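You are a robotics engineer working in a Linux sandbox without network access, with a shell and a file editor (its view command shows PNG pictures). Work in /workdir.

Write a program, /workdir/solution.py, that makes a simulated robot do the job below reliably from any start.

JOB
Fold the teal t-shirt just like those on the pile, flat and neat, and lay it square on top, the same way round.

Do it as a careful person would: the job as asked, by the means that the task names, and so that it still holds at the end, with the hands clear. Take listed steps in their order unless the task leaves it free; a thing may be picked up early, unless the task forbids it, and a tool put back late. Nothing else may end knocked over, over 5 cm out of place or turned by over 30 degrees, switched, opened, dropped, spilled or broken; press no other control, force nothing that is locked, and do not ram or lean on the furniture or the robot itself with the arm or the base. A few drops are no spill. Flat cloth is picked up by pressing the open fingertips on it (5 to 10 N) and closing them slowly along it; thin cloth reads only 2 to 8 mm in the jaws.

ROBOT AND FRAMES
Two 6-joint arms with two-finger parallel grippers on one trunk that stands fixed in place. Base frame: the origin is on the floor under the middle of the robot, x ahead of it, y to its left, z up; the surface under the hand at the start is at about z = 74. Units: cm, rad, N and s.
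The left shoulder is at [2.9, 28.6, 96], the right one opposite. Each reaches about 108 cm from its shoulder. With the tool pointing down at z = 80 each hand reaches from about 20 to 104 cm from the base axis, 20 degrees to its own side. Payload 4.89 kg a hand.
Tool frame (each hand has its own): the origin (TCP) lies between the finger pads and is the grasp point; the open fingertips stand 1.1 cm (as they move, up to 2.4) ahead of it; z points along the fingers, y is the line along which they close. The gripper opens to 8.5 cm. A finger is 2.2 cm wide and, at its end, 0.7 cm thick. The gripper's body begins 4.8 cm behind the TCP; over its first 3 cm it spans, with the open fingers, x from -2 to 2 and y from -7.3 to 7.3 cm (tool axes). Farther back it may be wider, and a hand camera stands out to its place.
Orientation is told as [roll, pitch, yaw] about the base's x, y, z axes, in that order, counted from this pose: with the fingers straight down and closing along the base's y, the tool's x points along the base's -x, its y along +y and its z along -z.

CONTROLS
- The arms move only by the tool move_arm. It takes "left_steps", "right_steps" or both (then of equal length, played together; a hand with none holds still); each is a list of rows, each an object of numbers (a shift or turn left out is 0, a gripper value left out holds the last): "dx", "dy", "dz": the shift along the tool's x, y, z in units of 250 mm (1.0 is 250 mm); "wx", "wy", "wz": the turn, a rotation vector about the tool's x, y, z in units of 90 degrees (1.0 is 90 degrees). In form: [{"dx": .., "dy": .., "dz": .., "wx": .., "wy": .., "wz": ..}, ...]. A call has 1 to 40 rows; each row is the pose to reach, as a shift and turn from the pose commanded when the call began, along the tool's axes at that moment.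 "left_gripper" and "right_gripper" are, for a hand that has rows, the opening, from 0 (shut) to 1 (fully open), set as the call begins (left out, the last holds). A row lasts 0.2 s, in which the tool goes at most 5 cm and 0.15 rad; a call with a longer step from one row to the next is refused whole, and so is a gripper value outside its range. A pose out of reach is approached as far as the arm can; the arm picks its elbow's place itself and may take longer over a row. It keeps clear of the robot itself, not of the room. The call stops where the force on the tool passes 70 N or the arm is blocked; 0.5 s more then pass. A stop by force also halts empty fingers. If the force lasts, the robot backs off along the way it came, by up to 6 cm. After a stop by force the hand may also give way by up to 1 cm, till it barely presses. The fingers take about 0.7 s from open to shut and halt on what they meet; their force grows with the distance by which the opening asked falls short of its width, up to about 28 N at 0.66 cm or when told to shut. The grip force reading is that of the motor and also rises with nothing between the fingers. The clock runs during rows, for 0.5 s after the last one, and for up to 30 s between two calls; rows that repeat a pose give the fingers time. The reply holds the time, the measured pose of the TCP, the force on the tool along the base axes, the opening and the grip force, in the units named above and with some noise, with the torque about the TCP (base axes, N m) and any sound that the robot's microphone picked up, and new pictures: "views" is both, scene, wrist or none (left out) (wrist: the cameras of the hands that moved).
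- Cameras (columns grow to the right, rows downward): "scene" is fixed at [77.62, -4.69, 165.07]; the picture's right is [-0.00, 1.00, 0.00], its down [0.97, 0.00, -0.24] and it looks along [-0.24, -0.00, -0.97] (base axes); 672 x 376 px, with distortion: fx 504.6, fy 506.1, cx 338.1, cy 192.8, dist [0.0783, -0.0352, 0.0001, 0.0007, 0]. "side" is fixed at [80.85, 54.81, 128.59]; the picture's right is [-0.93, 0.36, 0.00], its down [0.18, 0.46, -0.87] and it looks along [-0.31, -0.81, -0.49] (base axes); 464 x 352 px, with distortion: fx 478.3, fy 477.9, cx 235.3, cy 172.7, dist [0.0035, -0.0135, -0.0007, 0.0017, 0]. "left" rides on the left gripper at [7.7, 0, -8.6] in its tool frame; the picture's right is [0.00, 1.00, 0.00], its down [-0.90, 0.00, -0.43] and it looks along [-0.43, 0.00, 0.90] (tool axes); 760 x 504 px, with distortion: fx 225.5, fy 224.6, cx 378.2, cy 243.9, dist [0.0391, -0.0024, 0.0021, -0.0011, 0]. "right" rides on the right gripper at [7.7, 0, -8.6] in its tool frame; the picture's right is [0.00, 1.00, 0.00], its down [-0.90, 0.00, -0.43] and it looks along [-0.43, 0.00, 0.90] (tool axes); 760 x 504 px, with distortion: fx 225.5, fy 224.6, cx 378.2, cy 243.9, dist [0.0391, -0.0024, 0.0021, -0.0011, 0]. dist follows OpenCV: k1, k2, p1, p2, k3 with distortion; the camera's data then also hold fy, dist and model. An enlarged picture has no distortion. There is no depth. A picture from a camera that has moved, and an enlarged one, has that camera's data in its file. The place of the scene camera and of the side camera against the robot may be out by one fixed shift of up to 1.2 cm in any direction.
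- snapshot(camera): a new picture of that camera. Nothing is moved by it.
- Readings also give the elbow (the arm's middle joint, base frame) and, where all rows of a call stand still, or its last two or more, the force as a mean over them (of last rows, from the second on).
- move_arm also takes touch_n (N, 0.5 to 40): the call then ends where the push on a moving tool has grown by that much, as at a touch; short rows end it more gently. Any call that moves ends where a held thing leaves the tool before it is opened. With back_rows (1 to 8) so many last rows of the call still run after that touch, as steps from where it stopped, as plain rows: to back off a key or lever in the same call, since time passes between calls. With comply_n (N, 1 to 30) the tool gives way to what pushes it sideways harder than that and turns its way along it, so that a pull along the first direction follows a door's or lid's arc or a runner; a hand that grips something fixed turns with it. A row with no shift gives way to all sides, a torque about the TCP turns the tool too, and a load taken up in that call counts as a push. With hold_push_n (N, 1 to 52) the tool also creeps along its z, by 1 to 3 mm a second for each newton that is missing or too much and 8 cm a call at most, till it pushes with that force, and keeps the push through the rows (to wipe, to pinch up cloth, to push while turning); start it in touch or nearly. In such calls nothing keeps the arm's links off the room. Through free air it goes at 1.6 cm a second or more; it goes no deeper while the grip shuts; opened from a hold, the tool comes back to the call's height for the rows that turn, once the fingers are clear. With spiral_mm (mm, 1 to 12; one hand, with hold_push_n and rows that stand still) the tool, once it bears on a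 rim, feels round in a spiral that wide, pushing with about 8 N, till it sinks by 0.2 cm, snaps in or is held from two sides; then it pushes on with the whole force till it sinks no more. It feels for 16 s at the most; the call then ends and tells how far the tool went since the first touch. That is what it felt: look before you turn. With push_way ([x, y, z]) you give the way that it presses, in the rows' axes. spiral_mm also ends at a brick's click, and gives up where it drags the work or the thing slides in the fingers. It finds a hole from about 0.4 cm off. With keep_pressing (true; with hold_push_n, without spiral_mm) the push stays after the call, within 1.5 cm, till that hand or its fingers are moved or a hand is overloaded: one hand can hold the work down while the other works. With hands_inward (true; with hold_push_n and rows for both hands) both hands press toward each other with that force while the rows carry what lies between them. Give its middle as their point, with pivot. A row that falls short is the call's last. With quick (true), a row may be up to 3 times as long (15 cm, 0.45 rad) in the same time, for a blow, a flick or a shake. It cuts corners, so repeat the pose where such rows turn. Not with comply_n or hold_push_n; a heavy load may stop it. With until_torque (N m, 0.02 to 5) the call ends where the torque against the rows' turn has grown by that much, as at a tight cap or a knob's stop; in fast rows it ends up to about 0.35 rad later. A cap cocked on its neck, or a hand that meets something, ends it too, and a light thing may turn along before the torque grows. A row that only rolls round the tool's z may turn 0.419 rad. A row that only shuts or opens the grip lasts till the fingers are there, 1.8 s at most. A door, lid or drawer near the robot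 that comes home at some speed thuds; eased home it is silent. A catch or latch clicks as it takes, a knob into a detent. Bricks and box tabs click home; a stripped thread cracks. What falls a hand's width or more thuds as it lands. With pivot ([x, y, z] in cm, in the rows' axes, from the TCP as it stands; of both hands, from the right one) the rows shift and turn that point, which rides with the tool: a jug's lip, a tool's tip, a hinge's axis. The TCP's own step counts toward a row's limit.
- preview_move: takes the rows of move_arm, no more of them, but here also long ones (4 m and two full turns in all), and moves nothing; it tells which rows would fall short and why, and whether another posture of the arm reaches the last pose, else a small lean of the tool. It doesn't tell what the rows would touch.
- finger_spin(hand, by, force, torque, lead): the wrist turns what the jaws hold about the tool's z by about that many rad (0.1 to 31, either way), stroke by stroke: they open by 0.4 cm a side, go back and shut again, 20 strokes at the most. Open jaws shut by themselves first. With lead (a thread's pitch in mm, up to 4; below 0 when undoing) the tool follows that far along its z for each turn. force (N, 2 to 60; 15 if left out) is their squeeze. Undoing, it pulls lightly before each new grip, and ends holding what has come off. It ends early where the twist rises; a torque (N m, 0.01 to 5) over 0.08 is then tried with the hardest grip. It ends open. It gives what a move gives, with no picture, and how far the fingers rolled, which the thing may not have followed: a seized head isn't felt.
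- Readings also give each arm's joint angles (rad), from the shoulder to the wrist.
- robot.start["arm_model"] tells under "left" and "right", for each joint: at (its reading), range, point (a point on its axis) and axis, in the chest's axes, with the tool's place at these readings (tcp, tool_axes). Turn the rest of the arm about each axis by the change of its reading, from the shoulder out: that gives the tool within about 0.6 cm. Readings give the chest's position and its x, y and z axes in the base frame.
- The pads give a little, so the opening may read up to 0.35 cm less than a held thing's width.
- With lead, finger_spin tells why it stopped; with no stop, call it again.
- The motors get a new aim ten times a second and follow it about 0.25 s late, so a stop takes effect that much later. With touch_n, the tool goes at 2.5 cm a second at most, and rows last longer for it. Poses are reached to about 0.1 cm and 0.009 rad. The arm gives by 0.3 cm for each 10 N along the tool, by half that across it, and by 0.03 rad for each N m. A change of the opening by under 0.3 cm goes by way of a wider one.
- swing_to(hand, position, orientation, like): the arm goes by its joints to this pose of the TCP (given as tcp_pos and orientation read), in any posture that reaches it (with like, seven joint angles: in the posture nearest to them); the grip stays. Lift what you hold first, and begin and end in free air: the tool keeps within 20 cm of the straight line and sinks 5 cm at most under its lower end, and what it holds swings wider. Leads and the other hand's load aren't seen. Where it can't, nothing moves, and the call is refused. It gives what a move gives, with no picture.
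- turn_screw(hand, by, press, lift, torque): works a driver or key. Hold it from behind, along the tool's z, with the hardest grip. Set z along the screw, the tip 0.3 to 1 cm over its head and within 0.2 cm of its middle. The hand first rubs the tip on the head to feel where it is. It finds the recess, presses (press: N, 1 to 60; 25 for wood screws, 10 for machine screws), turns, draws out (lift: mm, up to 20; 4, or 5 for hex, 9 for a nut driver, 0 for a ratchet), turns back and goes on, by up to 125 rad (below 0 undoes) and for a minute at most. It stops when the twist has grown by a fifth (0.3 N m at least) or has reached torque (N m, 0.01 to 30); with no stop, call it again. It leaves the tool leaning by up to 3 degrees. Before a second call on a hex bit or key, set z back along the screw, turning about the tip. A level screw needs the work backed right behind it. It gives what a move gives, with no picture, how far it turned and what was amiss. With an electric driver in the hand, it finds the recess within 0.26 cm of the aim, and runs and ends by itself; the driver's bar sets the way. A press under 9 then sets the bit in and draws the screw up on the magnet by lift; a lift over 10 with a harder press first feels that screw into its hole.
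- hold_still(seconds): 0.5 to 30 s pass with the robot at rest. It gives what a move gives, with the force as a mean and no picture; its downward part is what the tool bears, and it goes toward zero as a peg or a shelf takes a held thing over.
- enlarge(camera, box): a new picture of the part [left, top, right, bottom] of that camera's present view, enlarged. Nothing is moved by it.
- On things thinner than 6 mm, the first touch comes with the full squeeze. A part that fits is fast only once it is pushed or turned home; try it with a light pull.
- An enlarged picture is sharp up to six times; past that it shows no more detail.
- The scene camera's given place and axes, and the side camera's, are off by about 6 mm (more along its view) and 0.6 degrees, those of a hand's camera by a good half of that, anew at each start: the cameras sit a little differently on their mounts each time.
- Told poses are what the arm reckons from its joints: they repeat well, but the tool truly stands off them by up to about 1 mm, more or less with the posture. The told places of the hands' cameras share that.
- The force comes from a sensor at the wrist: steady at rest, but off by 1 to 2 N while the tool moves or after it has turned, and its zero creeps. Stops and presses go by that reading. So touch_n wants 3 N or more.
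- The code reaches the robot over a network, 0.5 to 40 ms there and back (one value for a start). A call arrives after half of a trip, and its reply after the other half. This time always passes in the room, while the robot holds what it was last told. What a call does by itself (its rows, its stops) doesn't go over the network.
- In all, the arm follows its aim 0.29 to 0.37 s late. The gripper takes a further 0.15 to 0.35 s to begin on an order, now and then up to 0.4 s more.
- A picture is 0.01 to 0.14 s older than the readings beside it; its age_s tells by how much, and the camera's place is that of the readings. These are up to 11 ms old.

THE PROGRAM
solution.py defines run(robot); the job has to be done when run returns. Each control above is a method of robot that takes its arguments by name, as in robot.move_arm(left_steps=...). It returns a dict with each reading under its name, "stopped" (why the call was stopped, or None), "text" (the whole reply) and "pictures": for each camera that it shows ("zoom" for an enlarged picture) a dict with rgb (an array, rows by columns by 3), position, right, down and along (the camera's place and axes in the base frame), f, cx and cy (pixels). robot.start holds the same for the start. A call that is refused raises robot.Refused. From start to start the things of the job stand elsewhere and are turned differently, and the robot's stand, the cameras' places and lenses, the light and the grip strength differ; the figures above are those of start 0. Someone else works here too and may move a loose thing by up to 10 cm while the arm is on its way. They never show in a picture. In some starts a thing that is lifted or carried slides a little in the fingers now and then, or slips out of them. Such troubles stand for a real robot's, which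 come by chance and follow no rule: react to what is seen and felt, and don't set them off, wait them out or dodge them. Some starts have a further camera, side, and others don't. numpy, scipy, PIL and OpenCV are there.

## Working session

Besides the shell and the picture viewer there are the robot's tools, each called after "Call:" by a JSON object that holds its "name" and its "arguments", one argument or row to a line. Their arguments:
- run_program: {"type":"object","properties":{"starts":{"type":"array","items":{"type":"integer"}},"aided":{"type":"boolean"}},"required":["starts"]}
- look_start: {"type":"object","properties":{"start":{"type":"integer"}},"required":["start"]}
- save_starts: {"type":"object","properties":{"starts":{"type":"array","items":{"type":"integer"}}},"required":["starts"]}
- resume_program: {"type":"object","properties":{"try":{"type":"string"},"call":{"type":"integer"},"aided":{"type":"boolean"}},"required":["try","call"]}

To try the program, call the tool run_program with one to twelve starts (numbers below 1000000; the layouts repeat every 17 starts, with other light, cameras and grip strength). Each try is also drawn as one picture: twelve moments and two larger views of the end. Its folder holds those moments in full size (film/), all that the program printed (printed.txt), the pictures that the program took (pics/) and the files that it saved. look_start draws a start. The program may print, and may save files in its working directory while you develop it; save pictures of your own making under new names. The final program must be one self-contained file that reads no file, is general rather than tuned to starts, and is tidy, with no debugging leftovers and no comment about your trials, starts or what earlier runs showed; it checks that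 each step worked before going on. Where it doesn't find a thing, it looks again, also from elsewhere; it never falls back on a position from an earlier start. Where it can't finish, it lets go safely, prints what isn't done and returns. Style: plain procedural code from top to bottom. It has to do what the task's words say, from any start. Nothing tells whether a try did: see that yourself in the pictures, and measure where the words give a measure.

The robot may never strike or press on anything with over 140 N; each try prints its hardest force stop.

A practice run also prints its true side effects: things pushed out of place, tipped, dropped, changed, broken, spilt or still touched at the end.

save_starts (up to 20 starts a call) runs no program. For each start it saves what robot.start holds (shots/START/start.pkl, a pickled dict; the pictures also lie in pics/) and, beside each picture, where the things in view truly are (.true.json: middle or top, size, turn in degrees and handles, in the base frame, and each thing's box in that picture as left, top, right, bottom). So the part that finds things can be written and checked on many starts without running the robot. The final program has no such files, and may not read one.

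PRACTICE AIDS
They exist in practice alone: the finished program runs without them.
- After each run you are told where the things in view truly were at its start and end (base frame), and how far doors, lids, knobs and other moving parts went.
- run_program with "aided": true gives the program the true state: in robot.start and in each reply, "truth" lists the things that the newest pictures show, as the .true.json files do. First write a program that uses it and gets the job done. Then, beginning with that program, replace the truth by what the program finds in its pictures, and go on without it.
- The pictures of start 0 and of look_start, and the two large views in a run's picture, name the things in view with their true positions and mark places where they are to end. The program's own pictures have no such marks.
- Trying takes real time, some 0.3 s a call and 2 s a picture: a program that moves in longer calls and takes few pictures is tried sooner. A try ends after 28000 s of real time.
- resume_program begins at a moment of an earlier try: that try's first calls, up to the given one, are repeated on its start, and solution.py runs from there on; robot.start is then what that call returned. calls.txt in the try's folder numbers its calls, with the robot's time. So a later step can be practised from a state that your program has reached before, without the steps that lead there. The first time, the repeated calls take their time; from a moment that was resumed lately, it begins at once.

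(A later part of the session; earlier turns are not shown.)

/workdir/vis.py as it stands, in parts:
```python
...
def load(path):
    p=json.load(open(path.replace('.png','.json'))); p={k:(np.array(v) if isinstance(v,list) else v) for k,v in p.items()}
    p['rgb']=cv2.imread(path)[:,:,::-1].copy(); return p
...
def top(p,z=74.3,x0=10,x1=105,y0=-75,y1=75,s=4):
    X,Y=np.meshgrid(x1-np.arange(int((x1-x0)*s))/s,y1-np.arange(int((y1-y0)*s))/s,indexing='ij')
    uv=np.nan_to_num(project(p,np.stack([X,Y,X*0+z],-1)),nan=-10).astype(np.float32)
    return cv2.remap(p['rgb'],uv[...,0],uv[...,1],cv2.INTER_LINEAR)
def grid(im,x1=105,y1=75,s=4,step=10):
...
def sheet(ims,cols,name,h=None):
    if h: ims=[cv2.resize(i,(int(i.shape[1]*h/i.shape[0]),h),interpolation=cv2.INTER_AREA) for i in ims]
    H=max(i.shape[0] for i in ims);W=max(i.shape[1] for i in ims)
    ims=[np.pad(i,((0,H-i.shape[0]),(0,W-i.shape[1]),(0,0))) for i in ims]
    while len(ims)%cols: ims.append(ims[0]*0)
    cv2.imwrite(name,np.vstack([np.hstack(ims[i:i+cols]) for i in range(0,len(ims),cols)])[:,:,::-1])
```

View /workdir/tmp/a.png

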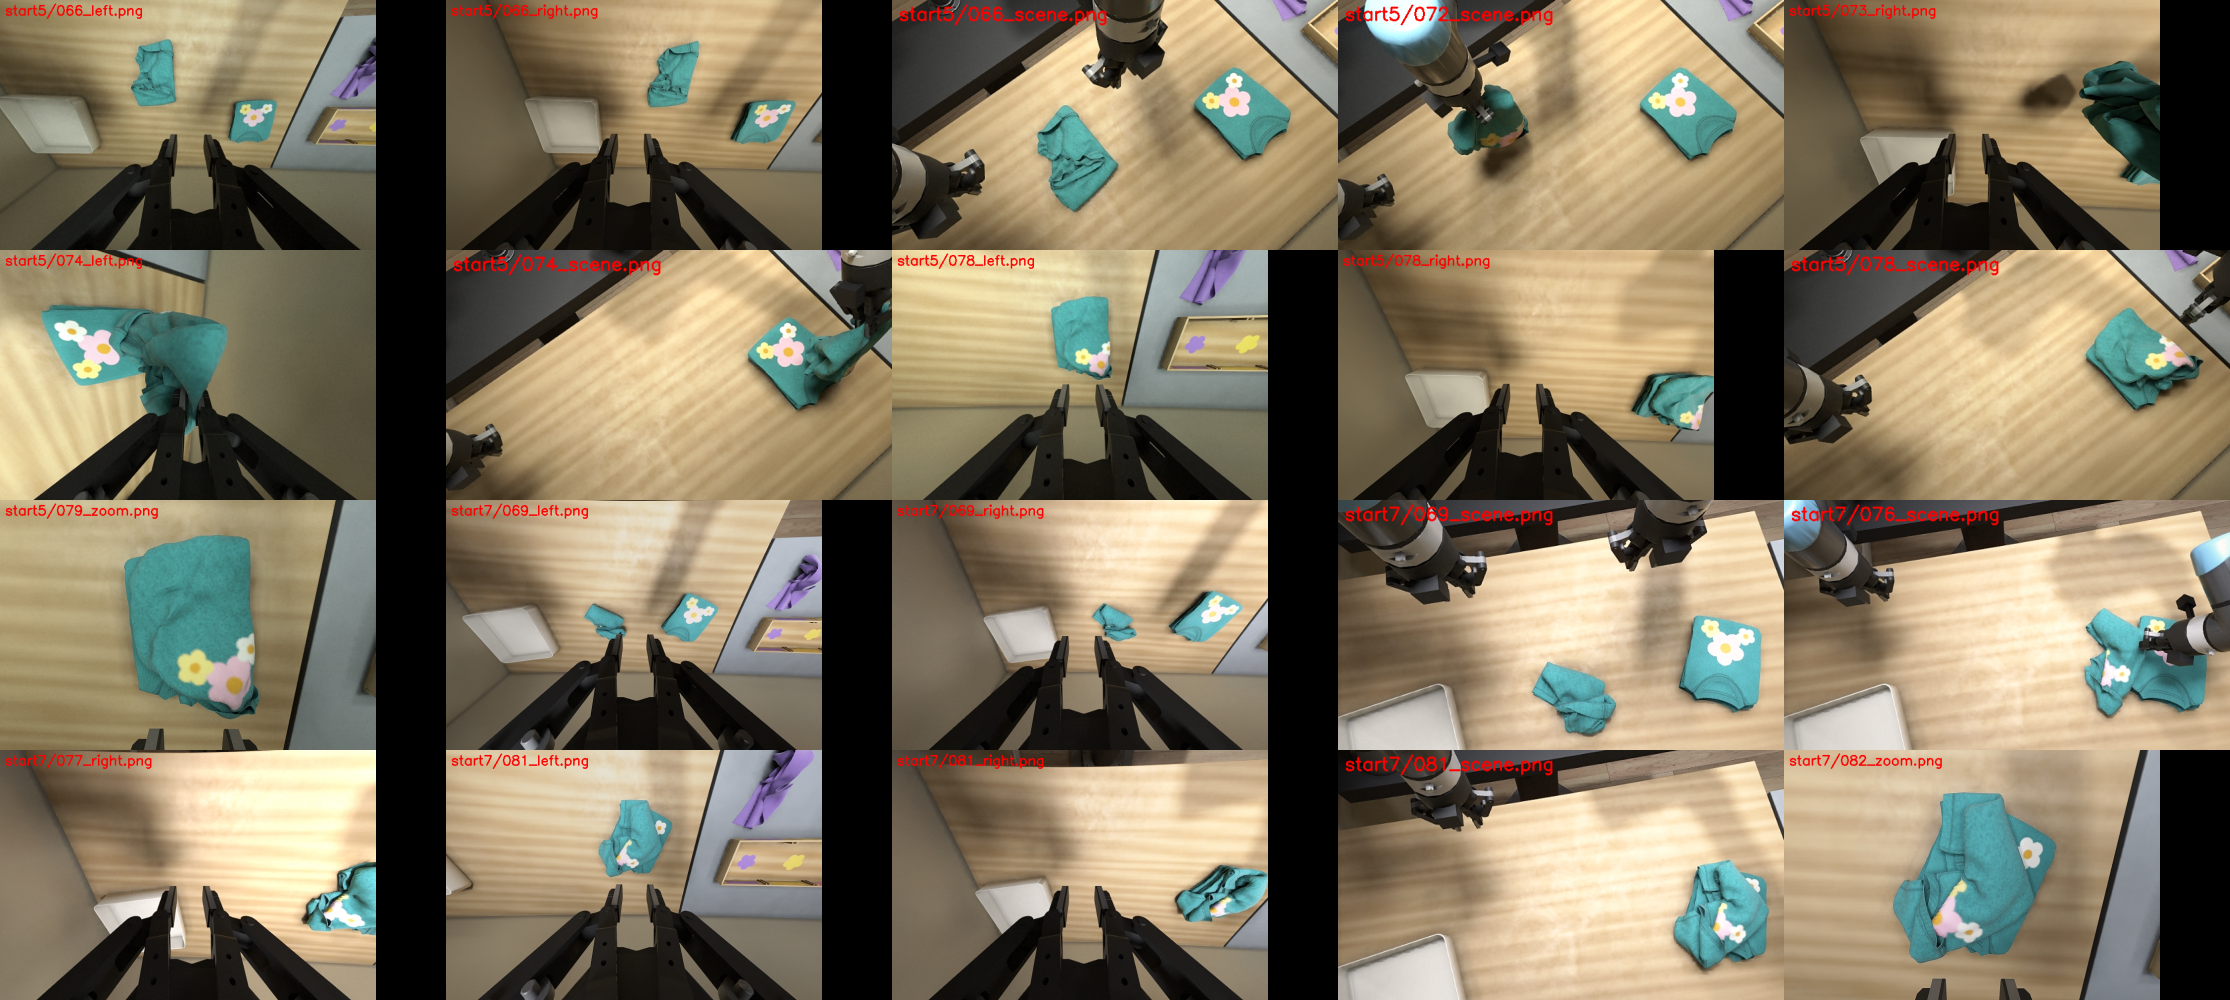

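```bash
cd /workdir; python3 - <<'E'
import json,glob,numpy as np,cv2,kin
print(np.array(kin.AM['left']['range']).round(2).tolist())
im=np.full((17//6*400+400,6*320,3),255,np.uint8)
for n in range(17):
    th={}
    for f in glob.glob(f'shots/{n}/pics/*.true.json'):
        for t in json.load(open(f))['things']: th[(t['name'],tuple(t.get('centre',[])))]=t
    o=np.array([n%6*320,n//6*400]); s=2.2
    px=lambda p:tuple((o+np.array([(70-p[1])*s,(105-p[0])*s*1.0])).astype(int))
    out=[]
    for (name,c),t in th.items():
        if n==0: print({k:v for k,v in t.items() if k!='box'})
        if 'size' in t and 'yaw' in t and ('basket' in name or 'folded' in name):
            a=np.radians(t['yaw']); R=np.array([[np.cos(a),-np.sin(a)],[np.sin(a),np.cos(a)]])
            P=np.array(c[:2])+(np.array([[1,1],[1,-1],[-1,-1],[-1,1]])*np.array(t['size'][:2])/2)@R.T
            cv2.polylines(im,[np.array([px(p) for p in P])],True,(0,0,0),1)
            if 'basket' in name: out.append(('B',P[np.argsort(-P[:,1])[:2]].round().tolist()))
            elif c[2]>76: out.append(('P',P[np.argsort(P[:,1])[:2]].round().tolist(),c[2]))
    print(n,sorted(out))
    cv2.polylines(im,[np.array([px(p) for p in [(70,16),(70,-16),(48,-16),(48,-20),(40,-25),(28,-5),(28,5),(40,25),(48,20),(48,16)]])],True,(200,0,0),1)
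    cv2.putText(im,str(n),px((100,65)),0,0.6,(0,0,255),2)
import vis
ims=[]
for s in (0,1,2,3,4,5,6,7):
    p=vis.load(f'runs/006_start{s}/pics/001_left.png'); ims.append(vis.grid(vis.top(p,x0=55,x1=90,y0=-20,y1=20,s=8),90,20,8))
for s in (0,1,2,3,4,5,6,7):
    p=vis.load(f'shots/{s}/pics/000_scene.png'); ims.append(vis.grid(vis.top(p,x0=55,x1=90,y0=-20,y1=20,s=8),90,20,8))
vis.sheet(ims[8:],4,'tmp/a.png')
E
```

```text
[[-2.97, 2.97], [-1.66, 1.95], [0.0, 0.0], [0.03, 2.86], [-1.15, 4.76], [-2.97, 2.97], [-3.05, 3.05]]
{'name': 'teal t-shirt', 'centre': [74.3, -4.2, 76.2], 'corners': [[66.2, 1.7, 75.0], [73.6, -15.6, 76.0], [84.8, -11.3, 75.5], [82.5, 3.5, 74.2]], 'top_z': 81.0, 'own_corners': [[79.4, -3.5, 74.5], [77.6, -4.4, 74.2], [70.5, 1.5, 74.1], [82.7, -12.0, 74.1]], 'lies_open': 0.23, 'neck': [69.5, -8.6, 74.2]}
{'name': 'shirt basket', 'centre': [75.5, -49.2, 77.0], 'size': [27.0, 27.0, 6.0], 'yaw': -93.0, 'tilt': 0, 'foot_top_z': [74.0, 80.0]}
{'name': 'folded teal t-shirt', 'centre': [74.4, 35.5, 77.1], 'size': [18.9, 22.9, 2.1], 'yaw': -89.0, 'tilt': 0, 'foot_top_z': [76.1, 78.2]}
{'name': 'folded teal t-shirt', 'centre': [75.4, 35.9, 75.0], 'size': [18.9, 22.9, 2.1], 'yaw': -91.0, 'tilt': 0, 'foot_top_z': [73.8, 76.2]}
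0 [('B', [[63.0, -35.0], [90.0, -36.0]]), ('P', [[63.0, 26.0], [86.0, 26.0]], 77.1)]
1 [('B', [[83.0, -24.0], [57.0, -29.0]]), ('P', [[73.0, 31.0], [94.0, 40.0]], 77.1)]
2 [('B', [[87.0, -27.0], [60.0, -29.0]]), ('P', [[53.0, 28.0], [75.0, 33.0]], 77.1)]
3 [('B', [[69.0, -31.0], [95.0, -40.0]]), ('P', [[77.0, 16.0], [57.0, 28.0]], 77.1)]
4 [('P', [[86.0, 35.0], [64.0, 38.0]], 77.1)]
5 [('P', [[57.0, 35.0], [80.0, 36.0]], 77.1)]
6 [('B', [[81.0, -19.0], [57.0, -30.0]]), ('P', [[53.0, 24.0], [76.0, 28.0]], 77.1)]
7 [('B', [[86.0, -26.0], [60.0, -30.0]]), ('P', [[73.0, 28.0], [52.0, 37.0]], 77.1)]
8 [('B', [[86.0, -30.0], [59.0, -30.0]]), ('P', [[64.0, 31.0], [85.0, 39.0]], 77.1)]
9 [('B', [[81.0, -21.0], [55.0, -30.0]]), ('P', [[85.0, 24.0], [64.0, 32.0]], 77.1)]
10 [('B', [[63.0, -25.0], [89.0, -32.0]]), ('P', [[57.0, 24.0], [77.0, 35.0]], 77.1)]
11 [('B', [[65.0, -22.0], [92.0, -27.0]]), ('P', [[57.0, 26.0], [78.0, 35.0]], 77.1)]
12 [('P', [[62.0, 16.0], [84.0, 23.0]], 77.1)]
13 [('P', [[70.0, 22.0], [47.0, 28.0]], 77.1)]
14 [('B', [[92.0, -32.0], [65.0, -32.0]]), ('P', [[69.0, 41.0], [46.0, 41.0]], 77.1)]
15 [('B', [[80.0, -23.0], [54.0, -30.0]]), ('P', [[67.0, 37.0], [44.0, 41.0]], 77.1)]
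16 [('B', [[81.0, -21.0], [56.0, -30.0]]), ('P', [[65.0, 31.0], [86.0, 40.0]], 77.1)]
```

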